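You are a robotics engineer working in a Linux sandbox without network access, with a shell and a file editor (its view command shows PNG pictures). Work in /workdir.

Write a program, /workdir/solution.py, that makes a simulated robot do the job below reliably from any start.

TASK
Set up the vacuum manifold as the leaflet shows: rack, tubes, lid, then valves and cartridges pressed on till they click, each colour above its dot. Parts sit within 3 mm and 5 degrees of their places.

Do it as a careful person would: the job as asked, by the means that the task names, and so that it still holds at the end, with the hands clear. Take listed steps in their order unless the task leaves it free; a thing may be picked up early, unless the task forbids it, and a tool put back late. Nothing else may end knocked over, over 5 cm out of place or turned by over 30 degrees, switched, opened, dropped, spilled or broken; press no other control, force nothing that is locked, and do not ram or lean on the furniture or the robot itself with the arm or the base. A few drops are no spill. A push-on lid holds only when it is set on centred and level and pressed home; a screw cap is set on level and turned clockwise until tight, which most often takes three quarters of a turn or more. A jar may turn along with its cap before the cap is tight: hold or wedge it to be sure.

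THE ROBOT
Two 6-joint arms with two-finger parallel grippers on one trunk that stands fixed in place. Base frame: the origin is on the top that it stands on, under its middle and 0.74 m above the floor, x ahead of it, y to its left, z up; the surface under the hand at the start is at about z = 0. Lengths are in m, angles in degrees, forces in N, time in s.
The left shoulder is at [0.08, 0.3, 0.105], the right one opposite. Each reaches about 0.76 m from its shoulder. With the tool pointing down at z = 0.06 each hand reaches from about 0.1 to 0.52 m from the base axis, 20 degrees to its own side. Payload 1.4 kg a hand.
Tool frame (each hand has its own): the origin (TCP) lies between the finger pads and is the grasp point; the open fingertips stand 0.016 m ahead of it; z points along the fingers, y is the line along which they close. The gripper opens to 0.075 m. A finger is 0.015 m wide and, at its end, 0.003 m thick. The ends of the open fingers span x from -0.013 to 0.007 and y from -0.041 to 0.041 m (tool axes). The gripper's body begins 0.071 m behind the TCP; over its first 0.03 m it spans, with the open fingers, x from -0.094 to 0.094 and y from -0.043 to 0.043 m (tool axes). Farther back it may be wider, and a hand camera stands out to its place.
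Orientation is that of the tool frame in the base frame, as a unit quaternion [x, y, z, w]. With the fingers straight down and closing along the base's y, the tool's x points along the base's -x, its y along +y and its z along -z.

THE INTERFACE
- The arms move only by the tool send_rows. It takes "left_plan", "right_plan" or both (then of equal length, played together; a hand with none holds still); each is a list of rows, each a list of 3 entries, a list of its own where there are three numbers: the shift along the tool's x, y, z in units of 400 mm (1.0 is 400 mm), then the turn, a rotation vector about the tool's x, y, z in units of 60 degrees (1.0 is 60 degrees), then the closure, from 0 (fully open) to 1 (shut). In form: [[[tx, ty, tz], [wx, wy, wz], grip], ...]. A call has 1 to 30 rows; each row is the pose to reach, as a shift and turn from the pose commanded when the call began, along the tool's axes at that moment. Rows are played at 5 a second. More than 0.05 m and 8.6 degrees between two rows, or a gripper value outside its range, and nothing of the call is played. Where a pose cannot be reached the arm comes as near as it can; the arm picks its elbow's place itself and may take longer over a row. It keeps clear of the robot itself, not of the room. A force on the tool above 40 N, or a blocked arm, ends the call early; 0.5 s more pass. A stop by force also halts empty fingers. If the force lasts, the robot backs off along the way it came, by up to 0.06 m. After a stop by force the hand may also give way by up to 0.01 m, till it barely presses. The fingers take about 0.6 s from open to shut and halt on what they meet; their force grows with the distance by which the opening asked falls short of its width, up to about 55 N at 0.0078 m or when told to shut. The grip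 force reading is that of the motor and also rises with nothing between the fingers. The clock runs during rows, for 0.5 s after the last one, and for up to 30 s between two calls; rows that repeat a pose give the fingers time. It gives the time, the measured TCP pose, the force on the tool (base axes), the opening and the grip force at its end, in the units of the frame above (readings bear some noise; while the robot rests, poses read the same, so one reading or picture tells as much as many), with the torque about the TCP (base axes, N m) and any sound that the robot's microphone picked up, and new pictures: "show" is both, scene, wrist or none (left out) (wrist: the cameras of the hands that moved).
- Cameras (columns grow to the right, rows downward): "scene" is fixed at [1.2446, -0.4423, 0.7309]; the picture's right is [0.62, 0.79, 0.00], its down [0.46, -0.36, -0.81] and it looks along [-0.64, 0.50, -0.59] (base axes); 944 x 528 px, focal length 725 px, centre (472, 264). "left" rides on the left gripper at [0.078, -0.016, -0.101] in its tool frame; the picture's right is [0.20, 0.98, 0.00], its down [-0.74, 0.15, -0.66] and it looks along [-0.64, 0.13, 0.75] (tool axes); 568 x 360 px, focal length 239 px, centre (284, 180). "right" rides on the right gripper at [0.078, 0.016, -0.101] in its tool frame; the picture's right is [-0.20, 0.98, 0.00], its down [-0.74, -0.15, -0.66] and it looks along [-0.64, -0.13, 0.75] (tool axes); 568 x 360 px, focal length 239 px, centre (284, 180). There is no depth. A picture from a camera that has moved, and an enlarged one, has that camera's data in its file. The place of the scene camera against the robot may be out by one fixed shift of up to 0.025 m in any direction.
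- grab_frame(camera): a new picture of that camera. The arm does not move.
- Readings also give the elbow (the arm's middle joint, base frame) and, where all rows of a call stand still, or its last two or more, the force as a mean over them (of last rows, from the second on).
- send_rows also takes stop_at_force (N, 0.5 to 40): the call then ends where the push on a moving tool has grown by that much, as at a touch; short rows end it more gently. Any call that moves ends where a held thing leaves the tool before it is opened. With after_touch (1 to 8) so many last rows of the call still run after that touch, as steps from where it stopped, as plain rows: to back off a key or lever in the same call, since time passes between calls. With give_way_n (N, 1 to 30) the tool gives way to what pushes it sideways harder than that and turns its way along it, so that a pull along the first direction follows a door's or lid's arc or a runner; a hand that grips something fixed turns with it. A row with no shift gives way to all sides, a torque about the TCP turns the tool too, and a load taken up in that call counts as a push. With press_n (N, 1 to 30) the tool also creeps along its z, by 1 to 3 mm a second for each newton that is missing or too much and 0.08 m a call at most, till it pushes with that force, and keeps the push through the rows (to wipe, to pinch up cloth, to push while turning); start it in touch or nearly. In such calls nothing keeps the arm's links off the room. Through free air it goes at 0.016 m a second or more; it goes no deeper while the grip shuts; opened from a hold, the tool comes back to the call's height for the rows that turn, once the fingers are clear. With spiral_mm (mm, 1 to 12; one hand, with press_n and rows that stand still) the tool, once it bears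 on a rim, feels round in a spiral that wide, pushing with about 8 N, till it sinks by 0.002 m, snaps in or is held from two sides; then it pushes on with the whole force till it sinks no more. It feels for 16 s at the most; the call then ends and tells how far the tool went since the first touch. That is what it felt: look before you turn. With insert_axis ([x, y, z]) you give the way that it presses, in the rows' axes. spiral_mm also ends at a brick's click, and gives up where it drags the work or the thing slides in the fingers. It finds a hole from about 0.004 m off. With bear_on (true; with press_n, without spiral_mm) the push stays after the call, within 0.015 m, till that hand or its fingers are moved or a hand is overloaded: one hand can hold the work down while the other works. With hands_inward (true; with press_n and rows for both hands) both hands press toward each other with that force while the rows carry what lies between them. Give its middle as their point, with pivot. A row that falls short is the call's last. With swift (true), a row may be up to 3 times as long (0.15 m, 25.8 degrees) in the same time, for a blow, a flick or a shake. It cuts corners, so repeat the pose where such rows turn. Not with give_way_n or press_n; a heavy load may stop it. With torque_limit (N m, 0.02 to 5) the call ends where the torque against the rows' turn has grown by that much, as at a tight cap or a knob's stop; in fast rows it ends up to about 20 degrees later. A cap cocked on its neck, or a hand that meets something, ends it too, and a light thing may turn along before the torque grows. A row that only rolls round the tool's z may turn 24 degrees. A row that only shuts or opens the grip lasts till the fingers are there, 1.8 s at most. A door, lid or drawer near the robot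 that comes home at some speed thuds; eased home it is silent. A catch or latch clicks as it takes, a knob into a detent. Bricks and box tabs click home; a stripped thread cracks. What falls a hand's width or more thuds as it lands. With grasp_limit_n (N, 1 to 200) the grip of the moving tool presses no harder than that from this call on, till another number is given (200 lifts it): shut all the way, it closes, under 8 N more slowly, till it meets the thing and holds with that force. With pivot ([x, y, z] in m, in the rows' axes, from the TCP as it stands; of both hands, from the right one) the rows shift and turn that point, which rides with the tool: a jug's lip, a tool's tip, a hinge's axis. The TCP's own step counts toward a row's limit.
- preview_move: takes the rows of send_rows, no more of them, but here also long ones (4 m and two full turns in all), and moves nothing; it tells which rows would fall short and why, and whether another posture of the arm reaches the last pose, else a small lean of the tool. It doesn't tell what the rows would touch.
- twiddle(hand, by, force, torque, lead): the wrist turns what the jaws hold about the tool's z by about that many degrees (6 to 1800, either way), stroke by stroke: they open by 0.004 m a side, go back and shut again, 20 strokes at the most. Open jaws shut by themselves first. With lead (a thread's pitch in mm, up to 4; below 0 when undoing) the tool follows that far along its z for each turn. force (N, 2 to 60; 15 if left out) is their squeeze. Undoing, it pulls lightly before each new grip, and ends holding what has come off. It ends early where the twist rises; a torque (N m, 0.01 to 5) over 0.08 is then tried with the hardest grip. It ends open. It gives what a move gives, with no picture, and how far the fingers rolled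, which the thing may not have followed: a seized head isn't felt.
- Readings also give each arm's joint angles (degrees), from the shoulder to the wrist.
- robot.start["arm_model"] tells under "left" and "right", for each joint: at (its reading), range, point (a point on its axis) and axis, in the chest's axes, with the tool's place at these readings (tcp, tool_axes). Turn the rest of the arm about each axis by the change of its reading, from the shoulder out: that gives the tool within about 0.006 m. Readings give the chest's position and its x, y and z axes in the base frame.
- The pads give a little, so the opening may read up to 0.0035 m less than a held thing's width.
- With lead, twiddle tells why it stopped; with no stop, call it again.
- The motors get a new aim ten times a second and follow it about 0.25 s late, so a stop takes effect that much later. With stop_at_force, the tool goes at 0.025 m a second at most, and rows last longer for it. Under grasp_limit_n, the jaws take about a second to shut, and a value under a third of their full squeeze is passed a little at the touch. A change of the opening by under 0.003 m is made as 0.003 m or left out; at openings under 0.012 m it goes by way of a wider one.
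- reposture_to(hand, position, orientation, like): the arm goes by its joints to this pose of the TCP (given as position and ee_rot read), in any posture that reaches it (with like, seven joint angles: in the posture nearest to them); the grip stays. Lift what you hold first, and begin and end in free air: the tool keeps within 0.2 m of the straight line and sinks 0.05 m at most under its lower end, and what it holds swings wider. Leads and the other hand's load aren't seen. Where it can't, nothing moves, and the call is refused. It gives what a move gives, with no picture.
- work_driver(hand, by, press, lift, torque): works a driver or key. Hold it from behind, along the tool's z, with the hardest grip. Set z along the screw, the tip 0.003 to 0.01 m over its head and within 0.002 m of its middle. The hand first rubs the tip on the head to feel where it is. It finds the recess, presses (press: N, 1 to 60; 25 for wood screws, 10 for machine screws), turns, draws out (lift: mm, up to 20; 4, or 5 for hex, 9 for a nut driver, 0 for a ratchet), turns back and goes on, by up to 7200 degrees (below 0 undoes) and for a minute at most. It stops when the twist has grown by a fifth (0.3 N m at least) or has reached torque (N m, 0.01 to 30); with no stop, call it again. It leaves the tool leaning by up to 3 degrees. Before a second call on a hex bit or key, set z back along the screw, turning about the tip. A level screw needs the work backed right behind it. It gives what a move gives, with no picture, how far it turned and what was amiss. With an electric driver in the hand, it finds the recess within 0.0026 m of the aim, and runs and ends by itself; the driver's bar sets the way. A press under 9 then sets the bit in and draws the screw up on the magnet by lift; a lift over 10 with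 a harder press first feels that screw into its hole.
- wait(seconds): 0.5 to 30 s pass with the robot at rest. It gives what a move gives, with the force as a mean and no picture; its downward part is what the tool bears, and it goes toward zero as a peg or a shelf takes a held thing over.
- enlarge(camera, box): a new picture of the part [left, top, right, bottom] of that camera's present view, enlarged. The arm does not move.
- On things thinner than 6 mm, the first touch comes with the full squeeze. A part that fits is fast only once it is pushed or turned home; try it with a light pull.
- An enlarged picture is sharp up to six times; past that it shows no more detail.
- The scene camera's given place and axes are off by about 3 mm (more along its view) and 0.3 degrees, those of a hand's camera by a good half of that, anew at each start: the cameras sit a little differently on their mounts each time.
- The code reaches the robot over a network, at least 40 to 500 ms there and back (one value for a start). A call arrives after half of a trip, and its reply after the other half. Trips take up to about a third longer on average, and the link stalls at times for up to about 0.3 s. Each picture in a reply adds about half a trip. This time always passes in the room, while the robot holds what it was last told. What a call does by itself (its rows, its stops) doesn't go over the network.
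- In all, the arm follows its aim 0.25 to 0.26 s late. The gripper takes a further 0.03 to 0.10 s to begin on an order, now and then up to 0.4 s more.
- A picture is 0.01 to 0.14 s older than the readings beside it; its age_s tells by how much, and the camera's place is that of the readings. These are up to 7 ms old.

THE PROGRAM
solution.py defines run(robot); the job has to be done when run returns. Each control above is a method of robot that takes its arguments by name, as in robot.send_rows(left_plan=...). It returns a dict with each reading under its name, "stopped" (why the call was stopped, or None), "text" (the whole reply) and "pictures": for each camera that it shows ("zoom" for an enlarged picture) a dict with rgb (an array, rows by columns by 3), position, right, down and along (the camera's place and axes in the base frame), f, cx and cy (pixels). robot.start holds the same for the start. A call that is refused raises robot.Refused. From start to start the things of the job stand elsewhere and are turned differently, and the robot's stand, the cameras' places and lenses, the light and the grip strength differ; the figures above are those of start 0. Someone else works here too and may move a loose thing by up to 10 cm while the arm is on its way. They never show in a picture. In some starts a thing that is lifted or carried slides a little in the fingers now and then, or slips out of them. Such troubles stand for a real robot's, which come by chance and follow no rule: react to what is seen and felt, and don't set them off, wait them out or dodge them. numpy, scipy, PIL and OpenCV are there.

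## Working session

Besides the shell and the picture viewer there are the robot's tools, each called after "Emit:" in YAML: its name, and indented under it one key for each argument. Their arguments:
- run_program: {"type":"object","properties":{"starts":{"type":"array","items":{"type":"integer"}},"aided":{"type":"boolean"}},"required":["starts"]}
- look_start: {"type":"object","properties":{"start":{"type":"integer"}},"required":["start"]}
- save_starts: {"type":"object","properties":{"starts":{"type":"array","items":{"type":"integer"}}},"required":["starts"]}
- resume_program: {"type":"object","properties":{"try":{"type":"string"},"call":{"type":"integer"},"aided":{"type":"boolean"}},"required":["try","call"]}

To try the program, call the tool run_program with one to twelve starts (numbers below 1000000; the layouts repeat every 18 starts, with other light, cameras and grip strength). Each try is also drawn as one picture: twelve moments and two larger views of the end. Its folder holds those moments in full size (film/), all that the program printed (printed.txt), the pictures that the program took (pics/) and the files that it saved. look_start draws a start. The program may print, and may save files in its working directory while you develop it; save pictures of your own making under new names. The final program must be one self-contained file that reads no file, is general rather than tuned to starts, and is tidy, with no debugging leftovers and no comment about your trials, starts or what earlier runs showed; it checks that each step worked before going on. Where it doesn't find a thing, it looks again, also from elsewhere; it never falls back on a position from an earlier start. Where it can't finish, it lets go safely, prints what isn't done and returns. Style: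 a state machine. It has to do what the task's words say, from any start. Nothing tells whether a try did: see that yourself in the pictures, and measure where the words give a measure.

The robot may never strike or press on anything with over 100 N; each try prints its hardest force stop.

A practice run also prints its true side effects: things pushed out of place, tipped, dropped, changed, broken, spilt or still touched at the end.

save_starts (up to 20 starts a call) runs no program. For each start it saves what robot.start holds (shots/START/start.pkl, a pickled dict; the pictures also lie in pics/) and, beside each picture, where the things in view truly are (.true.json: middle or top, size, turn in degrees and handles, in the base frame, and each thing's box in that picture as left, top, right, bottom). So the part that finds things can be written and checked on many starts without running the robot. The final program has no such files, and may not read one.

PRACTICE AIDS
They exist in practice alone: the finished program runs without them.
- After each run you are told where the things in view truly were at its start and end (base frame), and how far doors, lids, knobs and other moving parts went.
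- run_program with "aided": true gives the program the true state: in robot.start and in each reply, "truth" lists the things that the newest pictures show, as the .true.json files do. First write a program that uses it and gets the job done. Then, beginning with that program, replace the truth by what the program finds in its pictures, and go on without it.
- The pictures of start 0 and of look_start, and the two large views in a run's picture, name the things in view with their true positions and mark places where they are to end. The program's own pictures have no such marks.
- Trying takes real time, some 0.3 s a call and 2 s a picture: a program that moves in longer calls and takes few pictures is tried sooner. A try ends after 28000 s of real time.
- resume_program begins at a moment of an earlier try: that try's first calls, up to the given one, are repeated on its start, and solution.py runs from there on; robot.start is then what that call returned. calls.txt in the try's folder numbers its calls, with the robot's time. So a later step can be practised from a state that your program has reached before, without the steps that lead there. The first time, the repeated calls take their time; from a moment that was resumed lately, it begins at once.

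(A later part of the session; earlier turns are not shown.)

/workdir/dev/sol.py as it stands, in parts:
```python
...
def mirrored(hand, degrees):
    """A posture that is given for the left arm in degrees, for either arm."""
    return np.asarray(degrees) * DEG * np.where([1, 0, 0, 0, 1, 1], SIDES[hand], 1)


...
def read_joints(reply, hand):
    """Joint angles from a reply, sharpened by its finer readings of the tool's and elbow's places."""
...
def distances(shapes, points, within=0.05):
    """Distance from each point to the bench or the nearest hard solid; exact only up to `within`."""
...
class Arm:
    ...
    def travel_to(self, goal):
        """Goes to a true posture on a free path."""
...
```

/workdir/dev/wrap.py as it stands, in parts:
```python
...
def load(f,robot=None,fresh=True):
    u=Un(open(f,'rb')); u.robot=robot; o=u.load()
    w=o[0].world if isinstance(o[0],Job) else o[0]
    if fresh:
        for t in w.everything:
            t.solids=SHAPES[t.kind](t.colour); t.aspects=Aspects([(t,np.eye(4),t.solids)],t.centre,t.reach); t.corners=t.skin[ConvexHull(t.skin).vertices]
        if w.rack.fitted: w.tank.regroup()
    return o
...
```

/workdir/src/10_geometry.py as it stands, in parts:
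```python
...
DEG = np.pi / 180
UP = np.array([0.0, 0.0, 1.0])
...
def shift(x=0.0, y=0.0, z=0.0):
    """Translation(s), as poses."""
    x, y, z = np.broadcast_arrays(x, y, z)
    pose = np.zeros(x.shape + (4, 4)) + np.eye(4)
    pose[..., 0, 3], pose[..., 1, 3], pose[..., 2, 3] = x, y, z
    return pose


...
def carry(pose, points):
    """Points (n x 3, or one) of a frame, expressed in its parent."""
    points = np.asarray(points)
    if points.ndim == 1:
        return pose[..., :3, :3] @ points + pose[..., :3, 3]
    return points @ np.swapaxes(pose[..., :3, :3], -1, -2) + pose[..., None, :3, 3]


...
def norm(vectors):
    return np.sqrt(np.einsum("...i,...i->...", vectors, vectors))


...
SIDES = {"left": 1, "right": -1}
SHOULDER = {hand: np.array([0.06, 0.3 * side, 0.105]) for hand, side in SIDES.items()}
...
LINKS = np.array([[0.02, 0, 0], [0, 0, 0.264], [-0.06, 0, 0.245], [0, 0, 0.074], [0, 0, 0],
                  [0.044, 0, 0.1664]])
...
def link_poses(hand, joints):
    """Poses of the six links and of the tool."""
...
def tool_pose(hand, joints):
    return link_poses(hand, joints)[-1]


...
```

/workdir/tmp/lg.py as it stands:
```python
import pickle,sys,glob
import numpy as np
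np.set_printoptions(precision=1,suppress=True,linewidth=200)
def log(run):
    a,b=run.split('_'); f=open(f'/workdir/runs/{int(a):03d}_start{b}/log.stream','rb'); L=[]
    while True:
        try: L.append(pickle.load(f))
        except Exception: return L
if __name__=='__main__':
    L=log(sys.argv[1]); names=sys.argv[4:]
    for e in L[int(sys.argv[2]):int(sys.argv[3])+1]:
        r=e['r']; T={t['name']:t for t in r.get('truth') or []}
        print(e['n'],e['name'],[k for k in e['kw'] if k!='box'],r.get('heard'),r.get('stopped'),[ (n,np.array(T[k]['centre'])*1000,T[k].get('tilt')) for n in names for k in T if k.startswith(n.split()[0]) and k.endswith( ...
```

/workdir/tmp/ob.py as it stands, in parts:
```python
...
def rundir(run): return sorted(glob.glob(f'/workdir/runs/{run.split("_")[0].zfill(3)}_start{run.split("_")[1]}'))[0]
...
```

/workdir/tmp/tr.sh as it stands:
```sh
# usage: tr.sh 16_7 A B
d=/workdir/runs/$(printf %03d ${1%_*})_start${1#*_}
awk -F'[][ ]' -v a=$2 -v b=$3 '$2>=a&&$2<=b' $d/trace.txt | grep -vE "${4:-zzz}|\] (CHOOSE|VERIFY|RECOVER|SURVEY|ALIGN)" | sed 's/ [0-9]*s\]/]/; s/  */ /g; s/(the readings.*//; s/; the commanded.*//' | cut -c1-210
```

Emit:
run_program:
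  starts: [64,65,66,67,69,70,71,72,73,74]
  aided: true

```text
start 64: the program ran to its end; ended at 797 s after 351 calls; force stops 0; side effects: none; picture: runs/021_start64/film.png
truly, at the start (base frame, m): manifold tank middle [0.57, 0.0, 0.062], turned 0.0 degrees; collection rack middle [0.579, 0.174, 0.057], turned 124.0 degrees; manifold lid middle [0.209, 0.289, 0.027], turned 74.0 degrees; red collection tube middle [0.316, 0.082, 0.058], turned 0.0 degrees; yellow collection tube middle [0.212, 0.082, 0.058], turned 0.0 degrees; green collection tube middle [0.368, 0.082, 0.058], turned 0.0 degrees; blue collection tube middle [0.264, 0.082, 0.058], turned 0.0 degrees; red flow valve middle [0.244, -0.068, 0.023], turned 68.0 degrees; red extraction cartridge middle [0.173, -0.13, 0.009], turned -45.0 degrees; yellow flow valve middle [0.408, -0.045, 0.009], turned 99.0 degrees; yellow extraction cartridge middle [0.264, 0.02, 0.045], turned 0.0 degrees; green flow valve middle [0.22, -0.1, 0.015], turned -169.0 degrees; green extraction cartridge middle [0.316, 0.02, 0.045], turned 0.0 degrees; blue flow valve middle [0.469, -0.099, 0.015], turned 45.0 degrees; blue extraction cartridge middle [0.431, 0.071, 0.009], turned 177.0 degrees; lid board middle [0.54, 0.243, 0.004], turned -1.0 degrees
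truly, at the end (base frame, m): manifold tank middle [0.57, 0.0, 0.062], turned 0.0 degrees; collection rack middle [0.547, 0.0, 0.061], turned 0.0 degrees; manifold lid middle [0.209, 0.289, 0.027], turned 74.0 degrees; red collection tube middle [0.481, 0.0, 0.067], turned 37.0 degrees; yellow collection tube middle [0.261, 0.164, 0.008], turned 159.0 degrees; green collection tube middle [0.569, -0.001, 0.067], turned -148.0 degrees; blue collection tube middle [0.614, 0.0, 0.067], turned -20.0 degrees; red flow valve middle [0.244, -0.068, 0.023], turned 68.0 degrees; red extraction cartridge middle [0.173, -0.13, 0.009], turned -45.0 degrees; yellow flow valve middle [0.409, -0.045, 0.009], turned 100.0 degrees; yellow extraction cartridge middle [0.264, 0.02, 0.045], turned 0.0 degrees; green flow valve middle [0.22, -0.1, 0.015], turned -169.0 degrees; green extraction cartridge middle [0.316, 0.02, 0.045], turned 0.0 degrees; blue flow valve middle [0.469, -0.099, 0.015], turned 45.0 degrees; blue extraction cartridge middle [0.413, 0.074, 0.009], turned -6.0 degrees; spectrophotometer wavelength dial middle [0.226, 0.745, 0.215], turned to -0.0 degrees (shut 0.0, open 150.0)
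truly, parts that move: spectrophotometer wavelength dial turns from 0 (shut) to 150 (open) degrees: -0 at the start, -0 to -0 on the way, -0 at the end
Setback: the left arm stopped (staged): the held thing left the tool
Setback: the right arm stopped (staged): the held thing left the tool
Setback: the fingers don't get to the green tube
Setback: the right arm stopped (staged): the held thing left the tool
The yellow tube can't be found.
Not in place: yellow tube, lid, blue valve, green valve, yellow valve, red valve, blue cartridge, green cartridge, yellow cartridge, red cartridge

start 65: the program ran to its end; ended at 790 s after 219 calls; force stops 0; side effects: none; picture: runs/021_start65/film.png
truly, at the start (base frame, m): manifold tank middle [0.605, -0.032, 0.062], turned -100.0 degrees; collection rack middle [0.55, 0.172, 0.057], turned 0.0 degrees; manifold lid middle [0.474, 0.358, 0.031], turned 175.0 degrees; red collection tube middle [0.316, 0.082, 0.058], turned 0.0 degrees; yellow collection tube middle [0.212, 0.082, 0.058], turned 0.0 degrees; green collection tube middle [0.368, 0.082, 0.058], turned 0.0 degrees; blue collection tube middle [0.264, 0.082, 0.058], turned 0.0 degrees; red flow valve middle [0.243, -0.01, 0.016], turned 180.0 degrees; red extraction cartridge middle [0.47, 0.07, 0.009], turned -168.0 degrees; yellow flow valve middle [0.435, -0.092, 0.015], turned 172.0 degrees; yellow extraction cartridge middle [0.264, 0.02, 0.045], turned 0.0 degrees; green flow valve middle [0.286, -0.097, 0.015], turned -82.0 degrees; green extraction cartridge middle [0.316, 0.02, 0.045], turned 0.0 degrees; blue flow valve middle [0.483, -0.119, 0.015], turned -35.0 degrees; blue extraction cartridge middle [0.203, 0.184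, 0.009], turned 35.0 degrees; lid board middle [0.55, 0.24, 0.004], turned 0.0 degrees
truly, at the end (base frame, m): manifold tank middle [0.605, -0.032, 0.062], turned -100.0 degrees; collection rack middle [0.728, 0.088, 0.055], turned -56.0 degrees; manifold lid middle [0.474, 0.358, 0.031], turned 175.0 degrees; red collection tube middle [0.316, 0.082, 0.058], turned 0.0 degrees; yellow collection tube middle [0.212, 0.082, 0.058], turned 0.0 degrees; green collection tube middle [0.368, 0.082, 0.058], turned 0.0 degrees; blue collection tube middle [0.264, 0.082, 0.058], turned 0.0 degrees; red flow valve middle [0.243, -0.01, 0.016], turned 180.0 degrees; red extraction cartridge middle [0.47, 0.07, 0.009], turned -168.0 degrees; yellow flow valve middle [0.435, -0.092, 0.015], turned 172.0 degrees; yellow extraction cartridge middle [0.264, 0.02, 0.045], turned 0.0 degrees; green flow valve middle [0.286, -0.097, 0.015], turned -82.0 degrees; green extraction cartridge middle [0.316, 0.02, 0.045], turned 0.0 degrees; blue flow valve middle [0.483, -0.119, 0.015], turned -35.0 degrees; blue extraction cartridge middle [0.203, 0.184, 0.009], turned 35.0 degrees; spectrophotometer wavelength dial middle [0.226, 0.745, 0.215], turned to -0.0 degrees (shut 0.0, open 150.0)
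truly, parts that move: spectrophotometer wavelength dial turns from 0 (shut) to 150 (open) degrees: -0 at the start, -0 to -0 on the way, -0 at the end
Setback: the left arm stopped (staged): the held thing left the tool
Setback: the fingers don't get to the rack
Setback: the right arm stopped (staged): the held thing left the tool
The rack can't be put in place.
Not in place: rack, red tube, yellow tube, green tube, blue tube, lid, red valve, yellow valve, green valve, blue valve, red cartridge, yellow cartridge, green cartridge, blue cartridge

start 66: the program ran to its end; ended at 781 s after 285 calls; force stops 0; side effects: none; picture: runs/021_start66/film.png
truly, at the start (base frame, m): manifold tank middle [0.59, -0.049, 0.062], turned 175.0 degrees; collection rack middle [0.55, 0.172, 0.057], turned 0.0 degrees; manifold lid middle [0.55, 0.295, 0.035], turned 0.0 degrees; red collection tube middle [0.316, 0.082, 0.058], turned 0.0 degrees; yellow collection tube middle [0.212, 0.082, 0.058], turned 0.0 degrees; green collection tube middle [0.368, 0.082, 0.058], turned 0.0 degrees; blue collection tube middle [0.264, 0.082, 0.058], turned 0.0 degrees; red flow valve middle [0.216, -0.105, 0.015], turned -24.0 degrees; red extraction cartridge middle [0.609, 0.074, 0.009], turned 20.0 degrees; yellow flow valve middle [0.369, -0.007, 0.023], turned -45.0 degrees; yellow extraction cartridge middle [0.264, 0.02, 0.045], turned 0.0 degrees; green flow valve middle [0.265, -0.116, 0.008], turned 1.0 degrees; green extraction cartridge middle [0.28, 0.044, 0.017], turned 91.0 degrees; blue flow valve middle [0.168, 0.076, 0.015], turned -131.0 degrees; blue extraction cartridge middle [0.389, 0.152, 0.009], turned -111.0 degrees; lid board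 middle [0.55, 0.24, 0.004], turned 0.0 degrees
truly, at the end (base frame, m): manifold tank middle [0.59, -0.049, 0.062], turned 175.0 degrees; collection rack middle [0.613, -0.052, 0.061], turned -6.0 degrees; manifold lid middle [0.55, 0.295, 0.035], turned 0.0 degrees; red collection tube middle [0.679, -0.058, 0.067], turned -18.0 degrees; yellow collection tube middle [0.165, 0.174, 0.008], turned 87.0 degrees; green collection tube middle [0.591, -0.05, 0.067], turned -49.0 degrees; blue collection tube middle [0.548, -0.045, 0.067], turned -39.0 degrees; red flow valve middle [0.216, -0.105, 0.015], turned -24.0 degrees; red extraction cartridge middle [0.654, 0.097, 0.009], turned -139.0 degrees; yellow flow valve middle [0.369, -0.007, 0.023], turned -44.0 degrees; yellow extraction cartridge middle [0.264, 0.02, 0.045], turned 0.0 degrees; green flow valve middle [0.265, -0.116, 0.008], turned 1.0 degrees; green extraction cartridge middle [0.28, 0.044, 0.017], turned 91.0 degrees; blue flow valve middle [0.168, 0.076, 0.015], turned -131.0 degrees; blue extraction cartridge middle [0.389, 0.152, 0.009], turned -111.0 degrees; cartridge board middle [0.29, 0.02, 0.023], turned 0.0 degrees
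truly, parts that move: spectrophotometer wavelength dial turns from 0 (shut) to 150 (open) degrees: -0 at the start, -0 to -0 on the way, -0 at the end
Setback: the right arm stopped (staged): the held thing left the tool
Setback: the right arm stopped (staged): the held thing left the tool
Setback: the fingers don't get to the yellow tube
Setback: the fingers don't get to the yellow tube
Setback: a pose is out of the left arm's reach
Setback: the fingers don't get to the yellow tube
Setback: row 1 steps farther than a row can; nothing moved
Setback: the right arm stopped (staged): the held thing left the tool
Setback: row 1 steps farther than a row can; nothing moved
Setback: a pose is out of the right arm's reach
Setback: row 1 steps farther than a row can; nothing moved
Setback: row 8 steps farther than a row can; nothing moved
Setback: row 1 steps farther than a row can; nothing moved
Setback: row 1 steps farther than a row can; nothing moved
Setback: row 1 steps farther than a row can; nothing moved
Setback: row 1 steps farther than a row can; nothing moved
Setback: row 1 steps farther than a row can; nothing moved
Setback: row 1 steps farther than a row can; nothing moved
Setback: row 1 steps farther than a row can; nothing moved

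start 67: the program ran to its end; ended at 935 s after 403 calls; force stops 0; side effects: wj rack was dropped, not set down; picture: runs/021_start67/film.png
truly, at the start (base frame, m): manifold tank middle [0.584, 0.002, 0.062], turned 2.0 degrees; collection rack middle [0.543, 0.153, 0.057], turned -162.0 degrees; manifold lid middle [0.385, 0.338, 0.031], turned 175.0 degrees; red collection tube middle [0.316, 0.082, 0.058], turned 0.0 degrees; yellow collection tube middle [0.212, 0.082, 0.058], turned 0.0 degrees; green collection tube middle [0.368, 0.082, 0.058], turned 0.0 degrees; blue collection tube middle [0.264, 0.082, 0.058], turned 0.0 degrees; red flow valve middle [0.261, -0.073, 0.023], turned -3.0 degrees; red extraction cartridge middle [0.116, 0.055, 0.009], turned 166.0 degrees; yellow flow valve middle [0.433, -0.029, 0.008], turned 106.0 degrees; yellow extraction cartridge middle [0.264, 0.02, 0.045], turned 0.0 degrees; green flow valve middle [0.219, -0.013, 0.023], turned 43.0 degrees; green extraction cartridge middle [0.316, 0.02, 0.045], turned 0.0 degrees; blue flow valve middle [0.359, 0.224, 0.015], turned -48.0 degrees; blue extraction cartridge middle [0.158, -0.122, 0.009], turned 151.0 degrees; lid board middle [0.536, 0.259, 0.004], turned 3.0 degrees
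truly, at the end (base frame, m): manifold tank middle [0.584, 0.002, 0.062], turned 2.0 degrees; collection rack middle [0.56, 0.002, 0.061], turned -179.0 degrees; manifold lid middle [0.561, 0.002, 0.125], turned 2.0 degrees; red collection tube middle [0.494, 0.0, 0.067], turned -60.0 degrees; yellow collection tube middle [0.538, 0.001, 0.067], turned -41.0 degrees; green collection tube middle [0.581, 0.002, 0.067], turned -59.0 degrees; blue collection tube middle [0.627, 0.004, 0.067], turned -165.0 degrees; red flow valve middle [0.261, -0.073, 0.023], turned -3.0 degrees; red extraction cartridge middle [0.116, 0.055, 0.009], turned 166.0 degrees; yellow flow valve middle [0.433, -0.029, 0.008], turned 106.0 degrees; yellow extraction cartridge middle [0.264, 0.02, 0.045], turned 0.0 degrees; green flow valve middle [0.219, -0.013, 0.023], turned 43.0 degrees; green extraction cartridge middle [0.316, 0.02, 0.045], turned 0.0 degrees; blue flow valve middle [0.283, 0.382, 0.008], turned 146.0 degrees; blue extraction cartridge middle [0.158, -0.122, 0.009], turned 151.0 degrees; lid board middle [0.536, 0.259, 0.004], turned 3.0 degrees
truly, parts that move: spectrophotometer wavelength dial turns from 0 (shut) to 150 (open) degrees: -0 at the start, -0 to -0 on the way, -0 at the end
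Setback: the left arm stopped (staged): the held thing left the tool
Setback: the left arm stopped (staged): the held thing left the tool
Setback: the left arm stopped (staged): the held thing left the tool
Setback: the right arm stopped (staged): the held thing left the tool
Setback: the right arm stopped (staged): the held thing left the tool
Setback: the left arm stopped (staged): the held thing left the tool
Setback: the left arm stopped (staged): the held thing left the tool

start 69: the program ran to its end; ended at 1019 s after 438 calls; force stops 0; side effects: none; picture: runs/021_start69/film.png
truly, at the start (base frame, m): manifold tank middle [0.629, 0.002, 0.062], turned 6.0 degrees; collection rack middle [0.532, 0.143, 0.057], turned -170.0 degrees; manifold lid middle [0.542, 0.341, 0.035], turned -158.0 degrees; red collection tube middle [0.316, 0.082, 0.058], turned 0.0 degrees; yellow collection tube middle [0.212, 0.082, 0.058], turned 0.0 degrees; green collection tube middle [0.368, 0.082, 0.058], turned 0.0 degrees; blue collection tube middle [0.264, 0.082, 0.058], turned 0.0 degrees; red flow valve middle [0.255, -0.098, 0.015], turned -49.0 degrees; red extraction cartridge middle [0.154, 0.016, 0.009], turned -174.0 degrees; yellow flow valve middle [0.432, -0.056, 0.015], turned -67.0 degrees; yellow extraction cartridge middle [0.264, 0.02, 0.045], turned 0.0 degrees; green flow valve middle [0.308, -0.101, 0.015], turned 61.0 degrees; green extraction cartridge middle [0.316, 0.02, 0.045], turned 0.0 degrees; blue flow valve middle [0.308, 0.24, 0.015], turned -117.0 degrees; blue extraction cartridge middle [0.151, -0.101, 0.009], turned -94.0 degrees; lid board middle [0.55, 0.24, 0.004], turned 0.0 degrees
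truly, at the end (base frame, m): manifold tank middle [0.629, 0.002, 0.062], turned 6.0 degrees; collection rack middle [0.604, 0.0, 0.061], turned 5.0 degrees; manifold lid middle [0.605, 0.0, 0.125], turned 6.0 degrees; blue collection tube middle [0.671, 0.006, 0.067], turned 165.0 degrees; red flow valve middle [0.255, -0.098, 0.015], turned -49.0 degrees; red extraction cartridge middle [0.154, 0.016, 0.009], turned -174.0 degrees; yellow flow valve middle [0.432, -0.056, 0.015], turned -67.0 degrees; yellow extraction cartridge middle [0.264, 0.02, 0.045], turned 0.0 degrees; green flow valve middle [0.308, -0.101, 0.015], turned 61.0 degrees; green extraction cartridge middle [0.316, 0.02, 0.045], turned 0.0 degrees; blue flow valve middle [0.315, 0.193, 0.008], turned 164.0 degrees; blue extraction cartridge middle [0.151, -0.101, 0.009], turned -94.0 degrees; cartridge board middle [0.29, 0.02, 0.023], turned 0.0 degrees; lid board middle [0.55, 0.24, 0.004], turned 0.0 degrees; spectrophotometer wavelength dial middle [0.226, 0.745, 0.215], turned to -0.0 degrees (shut 0.0, open 150.0)
truly, parts that move: spectrophotometer wavelength dial turns from 0 (shut) to 150 (open) degrees: -0 at the start, -0 to -0 on the way, -0 at the end
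Setback: the right arm stopped (staged): the held thing left the tool
Setback: the right arm stopped (staged): the held thing left the tool
Setback: the right arm stopped (staged): the held thing left the tool
Setback: the left arm stopped (staged): the held thing left the tool
Setback: the left arm stopped (staged): the held thing left the tool

start 70: the program ran to its end; ended at 1131 s after 419 calls; force stops 0; side effects: none; picture: runs/021_start70/film.png
truly, at the start (base frame, m): manifold tank middle [0.59, 0.007, 0.062], turned -6.0 degrees; collection rack middle [0.573, 0.135, 0.057], turned 176.0 degrees; manifold lid middle [0.5, 0.326, 0.031], turned 149.0 degrees; red collection tube middle [0.316, 0.082, 0.058], turned 0.0 degrees; yellow collection tube middle [0.212, 0.082, 0.058], turned 0.0 degrees; green collection tube middle [0.368, 0.082, 0.058], turned 0.0 degrees; blue collection tube middle [0.264, 0.082, 0.058], turned 0.0 degrees; red flow valve middle [0.293, -0.099, 0.015], turned 1.0 degrees; red extraction cartridge middle [0.439, -0.108, 0.009], turned 94.0 degrees; yellow flow valve middle [0.337, -0.093, 0.015], turned 135.0 degrees; yellow extraction cartridge middle [0.264, 0.02, 0.045], turned 0.0 degrees; green flow valve middle [0.199, -0.118, 0.008], turned 176.0 degrees; green extraction cartridge middle [0.316, 0.02, 0.045], turned 0.0 degrees; blue flow valve middle [0.416, 0.043, 0.015], turned -17.0 degrees; blue extraction cartridge middle [0.123, 0.066, 0.009], turned -35.0 degrees; lid board middle [0.55, 0.24, 0.004], turned 0.0 degrees
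truly, at the end (base frame, m): manifold tank middle [0.59, 0.007, 0.062], turned -6.0 degrees; collection rack middle [0.568, 0.009, 0.061], turned 174.0 degrees; manifold lid middle [0.567, 0.01, 0.125], turned -6.0 degrees; red collection tube middle [0.502, 0.015, 0.067], turned 16.0 degrees; yellow collection tube middle [0.547, 0.011, 0.067], turned 41.0 degrees; green collection tube middle [0.59, 0.006, 0.067], turned -97.0 degrees; blue collection tube middle [0.634, 0.002, 0.067], turned -20.0 degrees; red flow valve middle [0.293, -0.099, 0.015], turned 1.0 degrees; red extraction cartridge middle [0.439, -0.108, 0.009], turned 94.0 degrees; yellow flow valve middle [0.337, -0.093, 0.015], turned 135.0 degrees; yellow extraction cartridge middle [0.264, 0.02, 0.045], turned 0.0 degrees; green flow valve middle [0.199, -0.118, 0.008], turned 176.0 degrees; green extraction cartridge middle [0.316, 0.02, 0.045], turned 0.0 degrees; blue flow valve middle [0.424, 0.022, 0.008], turned 54.0 degrees; blue extraction cartridge middle [0.123, 0.066, 0.009], turned -35.0 degrees; lid board middle [0.55, 0.24, 0.004], turned 0.0 degrees
truly, parts that move: spectrophotometer wavelength dial turns from 0 (shut) to 150 (open) degrees: -0 at the start, -0 to -0 on the way, -0 at the end
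Setback: the left arm stopped (staged): the held thing left the tool
Setback: the left arm stopped (staged): the held thing left the tool
Setback: the left arm stopped (staged): the held thing left the tool
Setback: the left arm stopped (staged): the held thing left the tool
Setback: the left arm stopped (staged): the held thing left the tool
Setback: the left arm stopped (staged): the held thing left the tool

start 71: the program ran to its end; ended at 1293 s after 448 calls; force stops 0; side effects: wj rack was dropped, not set down; picture: runs/021_start71/film.png
truly, at the start (base frame, m): manifold tank middle [0.613, 0.044, 0.062], turned 4.0 degrees; collection rack middle [0.545, 0.172, 0.057], turned -1.0 degrees; manifold lid middle [0.446, 0.298, 0.031], turned 178.0 degrees; red collection tube middle [0.316, 0.082, 0.058], turned 0.0 degrees; yellow collection tube middle [0.212, 0.082, 0.058], turned 0.0 degrees; green collection tube middle [0.368, 0.082, 0.058], turned 0.0 degrees; blue collection tube middle [0.264, 0.082, 0.058], turned 0.0 degrees; red flow valve middle [0.276, -0.093, 0.015], turned -87.0 degrees; red extraction cartridge middle [0.207, -0.126, 0.009], turned 142.0 degrees; yellow flow valve middle [0.431, -0.025, 0.008], turned -91.0 degrees; yellow extraction cartridge middle [0.264, 0.02, 0.045], turned 0.0 degrees; green flow valve middle [0.212, -0.042, 0.027], turned 0.0 degrees; green extraction cartridge middle [0.316, 0.02, 0.045], turned 0.0 degrees; blue flow valve middle [0.292, 0.222, 0.015], turned -141.0 degrees; blue extraction cartridge middle [0.158, -0.117, 0.009], turned -24.0 degrees; lid board middle [0.546, 0.24, 0.004], turned -1.0 degrees
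truly, at the end (base frame, m): manifold tank middle [0.613, 0.044, 0.062], turned 4.0 degrees; collection rack middle [0.591, 0.043, 0.061], turned 4.0 degrees; manifold lid middle [0.446, 0.298, 0.031], turned 178.0 degrees; red collection tube middle [0.525, 0.039, 0.067], turned 30.0 degrees; yellow collection tube middle [0.178, 0.149, 0.008], turned 91.0 degrees; green collection tube middle [0.614, 0.044, 0.067], turned 29.0 degrees; blue collection tube middle [0.657, 0.047, 0.067], turned 21.0 degrees; yellow flow valve middle [0.431, -0.025, 0.008], turned -91.0 degrees; yellow extraction cartridge middle [0.264, 0.02, 0.045], turned 0.0 degrees; green flow valve middle [0.212, -0.042, 0.027], turned 0.0 degrees; green extraction cartridge middle [0.316, 0.02, 0.045], turned 0.0 degrees; blue flow valve middle [0.292, 0.222, 0.015], turned -141.0 degrees; blue extraction cartridge middle [0.158, -0.117, 0.009], turned -24.0 degrees; cartridge board middle [0.29, 0.02, 0.023], turned 0.0 degrees; lid board middle [0.546, 0.24, 0.004], turned -1.0 degrees
truly, parts that move: spectrophotometer wavelength dial turns from 0 (shut) to 150 (open) degrees: -0 at the start, -0 to -0 on the way, -0 at the end
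Setback: the left arm stopped (staged): the held thing left the tool
Setback: the left arm stopped (staged): the held thing left the tool
Setback: the left arm stopped (staged): the held thing left the tool
Setback: the left arm stopped (staged): the held thing left the tool
Setback: the left arm stopped (staged): the held thing left the tool
Setback: the fingers don't get to the yellow tube
Setback: the left arm stopped in row 2 (left hand): the arm was blocked (arm near the robot's body); the commanded pose is now the measured one
Setback: the fingers don't get to the yellow tube
Setback: the fingers don't get to the yellow tube
Setback: row 9 steps farther than a row can; nothing moved
Setback: row 9 steps farther than a row can; nothing moved
Setback: row 10 steps farther than a row can; nothing moved
Setback: row 9 steps farther than a row can; nothing moved
Setback: row 8 steps farther than a row can; nothing moved
Setback: row 10 steps farther than a row can; nothing moved
Setback: row 10 steps farther than a row can; nothing moved
Setback: row 10 steps farther than a row can; nothing moved
Setback: row 8 steps farther than a row can; nothing moved
Setback: row 10 steps farther than a row can; nothing moved

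start 72: the program ran to its end; ended at 1476 s after 551 calls; force stops 0; side effects: none; picture: runs/021_start72/film.png
truly, at the start (base frame, m): manifold tank middle [0.572, 0.038, 0.062], turned 178.0 degrees; collection rack middle [0.55, 0.172, 0.057], turned 0.0 degrees; manifold lid middle [0.55, 0.295, 0.035], turned 0.0 degrees; red collection tube middle [0.315, 0.079, 0.058], turned 0.0 degrees; yellow collection tube middle [0.211, 0.079, 0.058], turned 0.0 degrees; green collection tube middle [0.367, 0.079, 0.058], turned 0.0 degrees; blue collection tube middle [0.263, 0.079, 0.058], turned 0.0 degrees; red flow valve middle [0.254, -0.07, 0.023], turned 129.0 degrees; red extraction cartridge middle [0.121, 0.032, 0.009], turned -137.0 degrees; yellow flow valve middle [0.419, -0.091, 0.015], turned -178.0 degrees; yellow extraction cartridge middle [0.263, 0.017, 0.045], turned 0.0 degrees; green flow valve middle [0.27, -0.014, 0.016], turned -1.0 degrees; green extraction cartridge middle [0.315, 0.017, 0.045], turned 0.0 degrees; blue flow valve middle [0.492, -0.055, 0.015], turned 156.0 degrees; blue extraction cartridge middle [0.259, 0.165, 0.009], turned -76.0 degrees; lid board middle [0.55, 0.24, 0.004], turned 0.0 degrees
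truly, at the end (base frame, m): manifold tank middle [0.572, 0.038, 0.062], turned 178.0 degrees; collection rack middle [0.594, 0.039, 0.061], turned -2.0 degrees; manifold lid middle [0.595, 0.038, 0.125], turned 178.0 degrees; red collection tube middle [0.661, 0.036, 0.067], turned 20.0 degrees; yellow collection tube middle [0.616, 0.038, 0.067], turned -72.0 degrees; green collection tube middle [0.573, 0.04, 0.067], turned 39.0 degrees; blue collection tube middle [0.529, 0.041, 0.067], turned 50.0 degrees; red flow valve middle [0.233, -0.074, 0.023], turned 130.0 degrees; red extraction cartridge middle [0.103, 0.012, 0.009], turned 52.0 degrees; yellow flow valve middle [0.419, -0.091, 0.015], turned -178.0 degrees; yellow extraction cartridge middle [0.24, 0.012, 0.045], turned 5.0 degrees; green flow valve middle [0.249, -0.018, 0.016], turned -1.0 degrees; green extraction cartridge middle [0.291, 0.012, 0.045], turned 12.0 degrees; blue flow valve middle [0.492, -0.055, 0.015], turned 156.0 degrees; blue extraction cartridge middle [0.304, 0.351, 0.009], turned 49.0 degrees; lid board middle [0.55, 0.24, 0.004], turned 0.0 degrees
truly, parts that move: spectrophotometer wavelength dial turns from 0 (shut) to 150 (open) degrees: -0 at the start, -0 to -0 on the way, -0 at the end
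Setback: the left arm stopped (staged): the held thing left the tool
Setback: the left arm stopped (staged): the held thing left the tool
Setback: the left arm stopped (staged): the held thing left the tool
Setback: the left arm stopped (staged): the held thing left the tool
Setback: the fingers missed the yellow tube
Setback: the left arm stopped (staged): the held thing left the tool
Setback: the left arm stopped (staged): the held thing left the tool
Setback: the right arm stopped (staged): the held thing left the tool

start 73: the program ran to its end; ended at 1162 s after 409 calls; force stops 0; side effects: wj rack was dropped, not set down; picture: runs/021_start73/film.png
truly, at the start (base frame, m): manifold tank middle [0.59, 0.001, 0.062], turned -6.0 degrees; collection rack middle [0.515, 0.132, 0.057], turned 178.0 degrees; manifold lid middle [0.548, 0.361, 0.031], turned -1.0 degrees; red collection tube middle [0.316, 0.082, 0.058], turned 0.0 degrees; yellow collection tube middle [0.212, 0.082, 0.058], turned 0.0 degrees; green collection tube middle [0.368, 0.082, 0.058], turned 0.0 degrees; blue collection tube middle [0.264, 0.082, 0.058], turned 0.0 degrees; red flow valve middle [0.264, -0.042, 0.027], turned 0.0 degrees; red extraction cartridge middle [0.347, -0.117, 0.009], turned -55.0 degrees; yellow flow valve middle [0.396, -0.119, 0.008], turned 136.0 degrees; yellow extraction cartridge middle [0.264, 0.02, 0.045], turned 0.0 degrees; green flow valve middle [0.243, -0.098, 0.015], turned -78.0 degrees; green extraction cartridge middle [0.316, 0.02, 0.045], turned 0.0 degrees; blue flow valve middle [0.151, 0.143, 0.015], turned -114.0 degrees; blue extraction cartridge middle [0.257, 0.223, 0.009], turned -68.0 degrees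; lid board middle [0.55, 0.24, 0.004], turned 0.0 degrees
truly, at the end (base frame, m): manifold tank middle [0.59, 0.0, 0.062], turned -6.0 degrees; collection rack middle [0.568, 0.003, 0.061], turned 174.0 degrees; manifold lid middle [0.567, 0.003, 0.125], turned -6.0 degrees; red collection tube middle [0.502, 0.01, 0.067], turned 21.0 degrees; yellow collection tube middle [0.546, 0.005, 0.067], turned 166.0 degrees; green collection tube middle [0.59, 0.001, 0.067], turned 20.0 degrees; blue collection tube middle [0.634, -0.004, 0.067], turned 140.0 degrees; red flow valve middle [0.264, -0.043, 0.027], turned 0.0 degrees; yellow extraction cartridge middle [0.264, 0.019, 0.045], turned 0.0 degrees; green extraction cartridge middle [0.316, 0.02, 0.045], turned 0.0 degrees; blue flow valve middle [0.145, 0.172, 0.008], turned 46.0 degrees; blue extraction cartridge middle [0.257, 0.223, 0.009], turned -68.0 degrees; lid board middle [0.55, 0.24, 0.004], turned 0.0 degrees; cartridge board middle [0.29, 0.02, 0.023], turned 0.0 degrees; manifold leaflet middle [0.902, 0.267, 0.133], turned -2.0 degrees
truly, parts that move: spectrophotometer wavelength dial turns from 0 (shut) to 150 (open) degrees: -0 at the start, -0 to -0 on the way, -0 at the end
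Setback: the left arm stopped (staged): the held thing left the tool
Setback: the fingers don't get to the rack
Setback: the left arm stopped (staged): the held thing left the tool
Setback: the left arm stopped (staged): the held thing left the tool
Setback: the right arm stopped (staged): the held thing left the tool
Setback: the left arm stopped (staged): the held thing left the tool
Setback: the left arm stopped (staged): the held thing left the tool
Setback: the left arm stopped (staged): the held thing left the tool
Setback: the right arm stopped in row 5 (right hand): the held thing left the tool; the commanded pose is now the measured one

start 74: the program ran to its end; ended at 738 s after 200 calls; force stops 0; side effects: none; picture: runs/021_start74/film.png
truly, at the start (base frame, m): manifold tank middle [0.662, -0.051, 0.062], turned 3.0 degrees; collection rack middle [0.6, 0.143, 0.057], turned 109.0 degrees; manifold lid middle [0.525, 0.338, 0.031], turned 172.0 degrees; red collection tube middle [0.316, 0.082, 0.058], turned 0.0 degrees; yellow collection tube middle [0.212, 0.082, 0.058], turned 0.0 degrees; green collection tube middle [0.368, 0.082, 0.058], turned 0.0 degrees; blue collection tube middle [0.264, 0.082, 0.058], turned 0.0 degrees; red flow valve middle [0.28, -0.01, 0.016], turned 4.0 degrees; red extraction cartridge middle [0.123, 0.056, 0.009], turned 36.0 degrees; yellow flow valve middle [0.346, -0.101, 0.008], turned 4.0 degrees; yellow extraction cartridge middle [0.264, 0.02, 0.045], turned 0.0 degrees; green flow valve middle [0.237, -0.089, 0.015], turned 2.0 degrees; green extraction cartridge middle [0.316, 0.02, 0.045], turned 0.0 degrees; blue flow valve middle [0.334, 0.262, 0.015], turned 144.0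 degrees; blue extraction cartridge middle [0.152, 0.102, 0.009], turned 6.0 degrees; lid board middle [0.554, 0.222, 0.004], turned -3.0 degrees
truly, at the end (base frame, m): manifold tank middle [0.662, -0.051, 0.062], turned 3.0 degrees; collection rack middle [0.793, 0.051, 0.049], turned -174.0 degrees; manifold lid middle [0.525, 0.338, 0.031], turned 172.0 degrees; red collection tube middle [0.316, 0.082, 0.058], turned 0.0 degrees; yellow collection tube middle [0.212, 0.082, 0.058], turned 0.0 degrees; green collection tube middle [0.368, 0.082, 0.058], turned 0.0 degrees; blue collection tube middle [0.264, 0.082, 0.058], turned 0.0 degrees; red flow valve middle [0.28, -0.01, 0.016], turned 4.0 degrees; red extraction cartridge middle [0.123, 0.056, 0.009], turned 36.0 degrees; yellow flow valve middle [0.346, -0.101, 0.008], turned 4.0 degrees; yellow extraction cartridge middle [0.264, 0.02, 0.045], turned 0.0 degrees; green flow valve middle [0.237, -0.089, 0.015], turned 2.0 degrees; green extraction cartridge middle [0.316, 0.02, 0.045], turned 0.0 degrees; blue flow valve middle [0.334, 0.262, 0.015], turned 144.0 degrees; blue extraction cartridge middle [0.152, 0.102, 0.009], turned 6.0 degrees; spectrophotometer wavelength dial middle [0.226, 0.745, 0.215], turned to -0.0 degrees (shut 0.0, open 150.0)
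truly, parts that move: spectrophotometer wavelength dial turns from 0 (shut) to 150 (open) degrees: -0 at the start, -0 to -0 on the way, -0 at the end
Setback: the left arm stopped (staged): the held thing left the tool
The rack can't be put in place.
Not in place: rack, blue tube, green tube, yellow tube, red tube, lid, blue valve, green valve, yellow valve, red valve, blue cartridge, green cartridge, yellow cartridge, red cartridge
```

```bash
cd /workdir/tmp; n=$(grep -m1 "don't get to the yellow" /workdir/runs/021_start71/trace.txt | tr -d '[' | cut -d' ' -f1); sh tr.sh 21_71 $((n-12)) 440 'REACH|look|INSPECT' | cut -c1-175 | head -24; echo; n=$(grep -m1 "don't get to the yellow" /workdir/runs/021_start66/trace.txt | tr -d '[' | cut -d' ' -f1); sh tr.sh 21_66 $((n-8)) 440 'REACH|look|INSPECT' | cut -c1-175 | head -26
```

```text
[337] GRASP yellow tube@bench [163.5 281. 7.8] l89.9 y-178.8 left slant -120 at [12.3 0. 79.2] open 27 cost 5.9 q [ -1. 4. 141. 66. 6. 1.] 
[337] settle 0.9 in 0
[338] send_rows TEXT ["left hand out of reach, approached as far as the arm can: row 3 (row 3: the arm would meet the robot's body; short by 0.01 m and 1.0 degrees)"] None
[339] send_rows TEXT ["left hand out of reach, approached as far as the arm can: row 2 (row 2: the arm would meet the robot's body; short by 0.009 m and 1.0 degrees)"] None
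[340] send_rows TEXT ["left hand out of reach, approached as far as the arm can: row 2 (row 2: the arm would meet the robot's body; short by 0.01 m and 1.0 degrees)"] None
[340] settle 29.2 in 2
[340] !! Setback: the fingers don't get to the yellow tube
[343] send_rows TEXT ["left hand out of reach, approached as far as the arm can: row 1 (row 1: the arm would meet the robot's body; short by 0.024 m and 3.0 degrees)"] None
[347] send_rows TEXT ["left hand out of reach, approached as far as the arm can: row 1 (row 1: the arm would meet the robot's body; short by 0.011 m and 7.0 degrees)"] stopped
[347] !! Setback: the left arm stopped in row 2 (left hand): the arm was blocked (arm near the robot's body)
[360] PUSH_OUT yellow tube@bench [163.7 281.5 7.8] l90.0 y-178.8 left stroke [ 39. -141.7 0. ] cost 6.6 
[361] settle 0.6 in 1
[363] settle 0.4 in 1
[369] SEARCH 
[381] GRASP red tube@stand [313.1 83.2 57.8] l0.0 y-78.6 left slant 48 at [-5.1 0. 94.9] open 34 cost 0.9 q [-41. -20. 137. 16. -0. -1.] 
[381] settle 0.8 in 0
[383] settle 0.9 in 1
[385] CARRY w 15.2 
[394] settle 0.9 in 2
[397] settle 1.0 in 0
[397] INSERT off [-1. -0.7 61.7 0. 0.2 -0. ] 
[402] settle 1.3 in 3
[402] RELEASE off [-1. -1.3 8. 0.2 0.2 -0. ] 
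[414] GRASP yellow tube@bench [173. 149.8 7.8] l90.0 y-179.1 left slant 60 at [-10.5 0. 96.8] open 34 cost 1.5 q [-111. -10. 150. 52. -27. 65.] 

[187] GRASP yellow tube@bench [158.1 173.7 7.8] l90.3 y176.2 left slant 82 at [-11.2 -0. 92.6] open 22 cost 3.5 q [-96. -24. 149. 61. -7. 88.] 
[187] settle 0.5 in 0
[188] send_rows TEXT ["left hand out of reach, approached as far as the arm can: row 4 (row 4: the arm would meet the robot's body; short by 0.006 m and 0.0 degrees)"] None
[189] send_rows TEXT ["left hand out of reach, approached as far as the arm can: row 2 (row 2: the arm would meet the robot's body; short by 0.005 m and 0.0 degrees)"] None
[190] send_rows TEXT ["left hand out of reach, approached as far as the arm can: row 2 (row 2: the arm would meet the robot's body; short by 0.006 m and 0.0 degrees)"] None
[190] settle 16.9 in 2
[190] !! Setback: the fingers don't get to the yellow tube
[195] GRASP yellow tube@bench [158.1 173.5 7.7] l90.4 y175.9 left slant 82 at [-13.2 0. 83.8] open 27 cost 3.7 q [-92. -19. 146. 63. -8. 92.] 
[197] settle 8.4 in 2
[200] settle 14.6 in 2
[200] !! Setback: the fingers don't get to the yellow tube
[209] send_rows TEXT ['left hand out of reach, approached as far as the arm can: row 1 (row 1: joint 4 at its end (1 is at the shoulder); short by 0.018 m and 2.0 degrees)'] N
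[210] send_rows TEXT ['left hand out of reach, approached as far as the arm can: row 11 (row 11: joint 4 at its end (1 is at the shoulder); short by 0.006 m and 2.0 degrees)']
[212] GRASP yellow tube@bench [158.1 173.5 7.8] l90.2 y176.0 left slant 90 at [-13. -0. 91.] open 27 cost 3.6 q [-87. -19. 144. 65. -1. 97.] 
[212] !! Setback: a pose is out of the left arm's reach
[214] send_rows TEXT ['left hand out of reach, approached as far as the arm can: row 6 (row 6: joint 4 at its end (1 is at the shoulder); short by 0.027 m and 9.0 degrees)'] N
[217] PUSH_OUT yellow tube@bench [158.1 173.4 7.8] l90.3 y175.6 left stroke [ 9.4 -34.8 0. ] cost 5.7 
[219] settle 93.3 in 2
[223] settle 184.3 in 2
[223] !! Setback: the fingers don't get to the yellow tube
[229] send_rows TEXT ['left hand out of reach, approached as far as the arm can: row 4 (row 4: joint 4 at its end (1 is at the shoulder); short by 0.029 m and 5.0 degrees)'] N
[233] GRASP green tube@stand [362.2 81.4 58. ] l0.0 y-73.9 right slant 60 at [-5.3 -0. 93.8] open 34 cost 1.0 q [ 48. 11. 117. -7. -10. -6.] 
[233] settle 0.4 in 0
[234] settle 0.2 in 0
[236] CARRY w 14.8 
[244] settle 0.3 in 2
```

```bash
cd /workdir/tmp; sh tr.sh 21_71 414 425 'REACH|look|INSPECT' | cut -c1-190 | head -8; grep -c "out of reach, appr" /workdir/runs/0{17,18,20,21}_*/trace.txt | grep -v ':0' | sed 's/.workdir.runs.//; s/.trace.txt//' | tr '\n' ' '; sed -n '/^JOINT_LOW/,/^def link_poses/p;/^def solve/,/^def weight/p;/^def joints_for/,/^def weight/p' ../src/10_geometry.py | head -70; grep -n "^def " ../src/10_geometry.py | tail -8
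```

```text
[414] GRASP yellow tube@bench [173. 149.8 7.8] l90.0 y-179.1 left slant 60 at [-10.5 0. 96.8] open 34 cost 1.5 q [-111. -10. 150. 52. -27. 65.] 
[415] settle 0.7 in 1
[416] send_rows TEXT ["left hand out of reach, approached as far as the arm can: row 5 (row 5: the arm would meet the robot's body; short by 0.007 m and 0.0 degrees)"] None
[417] send_rows TEXT ["left hand out of reach, approached as far as the arm can: row 1 (row 1: the arm would meet the robot's body; short by 0.003 m and 1.0 degrees)"] None
[418] send_rows TEXT ["left hand out of reach, approached as far as the arm can: row 2 (row 2: the arm would meet the robot's body; short by 0.005 m and 1.0 degrees)"] None
[418] settle 11.5 in 2
[418] !! Setback: the fingers don't get to the yellow tube
[421] GRASP yellow tube@bench [173.3 150. 7.8] l89.8 y-178.8 left slant 60 at [-12.3 0. 97.8] open 34 cost 1.5 q [-111. -10. 149. 52. -27. 65.] 
021_start66:9 021_start71:13 JOINT_LOW = np.array([-148, -88, 2, -88, -88, -118]) * DEG
JOINT_HIGH = np.array([148, 118, 175, 88, 88, 118]) * DEG
STRETCHED = np.arctan2(-LINKS[2, 0], LINKS[2, 2])
LINK_MASSES = (0.0, 1.47, 0.98, 0.47, 0.40, 0.55)
LINK_CENTRES = np.array([[0, 0, 0], [0, 0, 0.13], [-0.054, 0, 0.122], [-0.05, 0, 0.058],
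                         [0, 0, 0.004], [0, 0, 0.075]])


def other(hand):
    return "left" if hand == "right" else "right"


def mirrored(hand, degrees):
    """A posture that is given for the left arm in degrees, for either arm."""
    return np.asarray(degrees) * DEG * np.where([1, 0, 0, 0, 1, 1], SIDES[hand], 1)


def link_poses(hand, joints):
def solve_joints(hand, pose):
    """Joint angles for tool pose(s); NaN beyond the arm's length.  Ranges are not checked."""
    wrist = carry(pose, -LINKS[5]) - SHOULDER[hand]
    swing = np.arctan2(wrist[..., 1], wrist[..., 0])
    in_plane = turn(2, -swing) @ pose
    side = -np.arcsin(np.clip(in_plane[..., 1, 2], -1, 1))
    pitch = np.arctan2(in_plane[..., 0, 2], in_plane[..., 2, 2]) % (2 * np.pi)
    out = np.hypot(wrist[..., 0], wrist[..., 1]) - LINKS[0, 0] - LINKS[3, 2] * np.sin(pitch)
    high = wrist[..., 2] - LINKS[3, 2] * np.cos(pitch)
    upper, fore = norm(LINKS[1]), norm(LINKS[2])
    cosine = (out ** 2 + high ** 2 - upper ** 2 - fore ** 2) / (2 * upper * fore)
    bend = np.arccos(np.where(np.abs(cosine) <= 1, cosine, np.nan))
    lift = np.arctan2(out, high) - np.arctan2(fore * np.sin(bend), upper + fore * np.cos(bend))
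    elbow = bend + STRETCHED
    roll = yaw_of(turn(0, -side) @ turn(1, -pitch) @ in_plane)
    return np.stack([swing, lift, elbow, pitch - lift - elbow, side, roll], -1)


def joint_twists(hand, joints):
    """Twist of the tool about the base origin for each joint (6 x 6, a column a joint)."""
    poses = link_poses(hand, joints)
    axes = np.stack([poses[k][..., :3, axis] for k, axis in enumerate(JOINT_AXES)], -2)
    points = np.stack([pose[..., :3, 3] for pose in poses[:6]], -2)
    return np.swapaxes(np.concatenate([np.cross(points, axes), axes], -1), -1, -2)


def force_torques(twists, point, force):
    """Torques that a force at a point puts on the joints."""
    wrench = np.concatenate(np.broadcast_arrays(force, np.cross(point, force)), -1)
    return np.einsum("...i,...ij->...j", wrench, twists)


def weight_torques(hand, joints):
145:def other(hand):
149:def mirrored(hand, degrees):
154:def link_poses(hand, joints):
163:def tool_pose(hand, joints):
167:def solve_joints(hand, pose):
185:def joint_twists(hand, joints):
193:def force_torques(twists, point, force):
199:def weight_torques(hand, joints):
```

```bash
cd /workdir/tmp; cat > sc.py <<'E'
from ob import *
from lg import log
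def parts(w,h,q,op):
    L=link_poses(h,q); T=L[-1]
    P={'cam':carry(T@w.cameras[h].local,CAMERA_PROBE[0]),'hand':carry(T,HAND_PROBES[h][0]),'l2':carry(L[2],LINK_PROBES[2][0]),'l3':carry(L[3],LINK_PROBES[3][0])}
    S={'mast':[(0,np.eye(4),FIXTURE_SHAPE[:2])],'foot':[(0,np.eye(4),FIXTURE_SHAPE[2:4])],'l0':[(0,L[0],LINK_SHAPES[0])],'l1':[(0,L[1],LINK_SHAPES[1])]}
    up=shift(z=1.); out=[]
    for a,p in P.items():
        for b,s in S.items():
            d=distances([(0,up@s[0][1],s[0][2])],p+UP,.1).min()
            if d<.06 and (a,b)!=('l2','l1'): out.append('%s-%s %.0f'%(a,b,d*1000))
    wr=carry(T,-LINKS[5])-SHOULDER[h]
    return out,'r %.0f'%(norm(wr[:2])*1000)
if __name__=='__main__':
  for run,ns in (('21_71',(338,343,347,416,421)),('21_66',(188,197,200,209,214,217,219))):
    L=log(run); w=W.load(rundir(run)+'/snap/end.pkl')[0].world
    for n in ns:
        k=max(i for i in range(n+1) if 'left_position' in L[i]['r']); q=read_joints(L[k]['r'],'left'); print(run,n,(q/DEG).round(),*parts(w,'left',q,.03))
E
python3 sc.py; grep -n "LINKS =" -A3 ../src/10_geometry.py; python3 - <<'E'
from sc import *
R=[]
for run in ('18_39','18_44','18_68','18_37','20_54','20_57','20_60','21_69','21_72','21_73'):
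    m=(9,)
    for e in log(run):
        if 'left_position' in e['r']:
            for h in SIDES:
                q=read_joints(e['r'],h); T=tool_pose(h,q); wr=carry(T,-LINKS[5])-SHOULDER[h]; r=wr[0]*np.cos(q[0])+wr[1]*np.sin(q[0])
                if r<m[0]: m=(r,e['n'],h,(q/DEG).round())
    print(run,round(m[0]*1000),m[1:])
E
```

```text
21_71 338 [ -0.  -1. 137.  74.   7.  -4.] ['cam-l0 33', 'cam-l1 -6', 'hand-l0 31', 'hand-l1 2'] r 192
21_71 343 [  0.  -3. 134.  81.   7.  -5.] ['cam-l0 55', 'cam-l1 -1', 'hand-l0 33', 'hand-l1 8'] r 191
21_71 347 [  0.  -3. 134.  81.   7.  -5.] ['cam-l0 57', 'cam-l1 -1', 'hand-l0 32', 'hand-l1 8'] r 191
21_71 416 [-111.  -13.  148.   54.  -27.   61.] ['hand-mast 37', 'hand-foot 31', 'hand-l0 30', 'hand-l1 48', 'l3-mast 15'] r 166
21_71 421 [-111.  -17.  140.   67.  -26.   61.] ['hand-mast 43', 'hand-l0 34', 'hand-l1 49', 'l3-mast 15'] r 167
21_66 188 [-97. -26. 145.  64.  -8.  88.] ['hand-l0 27', 'hand-l1 34', 'l3-mast 36'] r 144
21_66 197 [-93. -23. 133.  78.  -9.  93.] ['hand-l0 39', 'hand-l1 41', 'l3-mast 21'] r 157
21_66 200 [-93. -19. 143.  67.  -9.  93.] ['hand-l0 26', 'hand-l1 33', 'l3-mast 22'] r 156
21_66 209 [ 59. -24.  59.  87.  -2.   1.] [] r 65
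21_66 214 [ 47. -23.  58.  87. -10.  11.] [] r 66
21_66 217 [-31.  -8. 111.  52.  -9. -50.] [] r 265
21_66 219 [-19.  -7.  97.  62.   1. -37.] [] r 270
135:LINKS = np.array([[0.02, 0, 0], [0, 0, 0.264], [-0.06, 0, 0.245], [0, 0, 0.074], [0, 0, 0],
136-                  [0.044, 0, 0.1664]])
137-JOINT_LOW = np.array([-148, -88, 2, -88, -88, -118]) * DEG
138-JOINT_HIGH = np.array([148, 118, 175, 88, 88, 118]) * DEG
18_39 70 (486, 'right', array([-60., -31.,  74.,  78.,   1.,  -1.]))
18_44 64 (312, 'left', array([ 61., -32.,  75.,  83.,   2.,  -0.]))
18_68 72 (443, 'right', array([-60., -30.,  74.,  83.,   1.,  -1.]))
18_37 67 (696, 'right', array([-60., -31.,  75.,  82.,  -1.,  -0.]))
20_54 71 (456, 'left', array([ 62., -31.,  74.,  83.,   2.,  -2.]))
20_57 72 (393, 'right', array([-60., -31.,  74.,  78.,   0.,  -0.]))
20_60 76 (414, 'right', array([-61., -30.,  74.,  82.,  -0.,  -3.]))
21_69 72 (89, 'right', array([-60., -30.,  73.,  80.,   1.,  -2.]))
21_72 73 (475, 'left', array([ 60., -31.,  75.,  82.,   2.,  -1.]))
21_73 72 (383, 'right', array([-61., -31.,  74.,  81.,  -0.,  -1.]))
```

```bash
cd /workdir/tmp; python3 - <<'E'
from sc import *
class Fake:
    def send_rows(s,**kw):
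        rows=kw.get('left_plan') or kw['right_plan']; t=np.array([[0,0,0]]+[r[0] for r in rows])*.4; w=np.array([[0,0,0]]+[r[1] for r in rows])*60
        R=Rotation.from_rotvec(w*DEG); print('shift',norm(np.diff(t,axis=0)).max()*1000,'true',((R[:-1].inv()*R[1:]).magnitude()/DEG).max(),'\n vec',norm(np.diff(w,axis=0)),'\n tot',norm(w)); raise KeyError
job=W.load(rundir('21_71')+'/snap/end.pkl')[0]; a=job.arms['left']; a.robot=Fake()
print((a.command/DEG).round(),(a.linkage.read/DEG).round())
for g in (PARKED,):
    try: a.travel_to(mirrored('left',g))
    except KeyError: pass
mx=[]
for run in ('18_39','18_44','20_54','21_72','21_73','21_71'):
    m=(0,); d=(9,)
    for e in log(run):
        rows=e['kw'].get('left_plan') or e['kw'].get('right_plan')
        if rows and not e['kw'].get('swift'):
            w=np.array([[0,0,0]]+[r[1] for r in rows])*60; m=max(m,(norm(np.diff(w,axis=0)).max().round(1),norm(w).max().round(),e['n']))
    print(run,m)
E
grep -B2 -m2 "REFUSED" /workdir/runs/021_start71/trace.txt | cut -c1-160
```

```text
[ 60. -29.  75.  80.   1.  -4.] [-61. -28. 107.  88. -55.  -8.]
shift 25.769424570750527 true 9.795630560576399 
 vec [ 7.3  7.5  7.7  7.9  8.1  8.4  8.6  8.9  9.2  9.5  9.8 10.1  1.1  1.3  1.9  2.2  2.8  3.4  4.   4.5  5.   5.5] 
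 tot [ 0.   7.3 14.8 22.5 30.2 38.1 46.1 54.2 62.3 70.4 78.6 86.8 94.9 94.1 93.  91.4 89.6 87.3 84.5 81.1 77.2 72.8 67.9]
18_39 (np.float64(8.0), np.float64(123.0), 38)
18_44 (np.float64(8.2), np.float64(106.0), 72)
20_54 (np.float64(8.1), np.float64(101.0), 250)
21_72 (np.float64(8.1), np.float64(131.0), 452)
21_73 (np.float64(8.2), np.float64(99.0), 90)
21_71 (np.float64(8.1), np.float64(85.0), 331)
[433 1173s] CHOOSE   (real 1771 cpu 203)
[433 1173s] REACH yellow tube  
[437 1190s] REFUSED send_rows row 9 steps farther than a row can; nothing moved
--
[437 1190s] CHOOSE   (real 1790 cpu 205)
[437 1190s] REACH yellow tube  
[438 1190s] REFUSED send_rows row 9 steps farther than a row can; nothing moved
```

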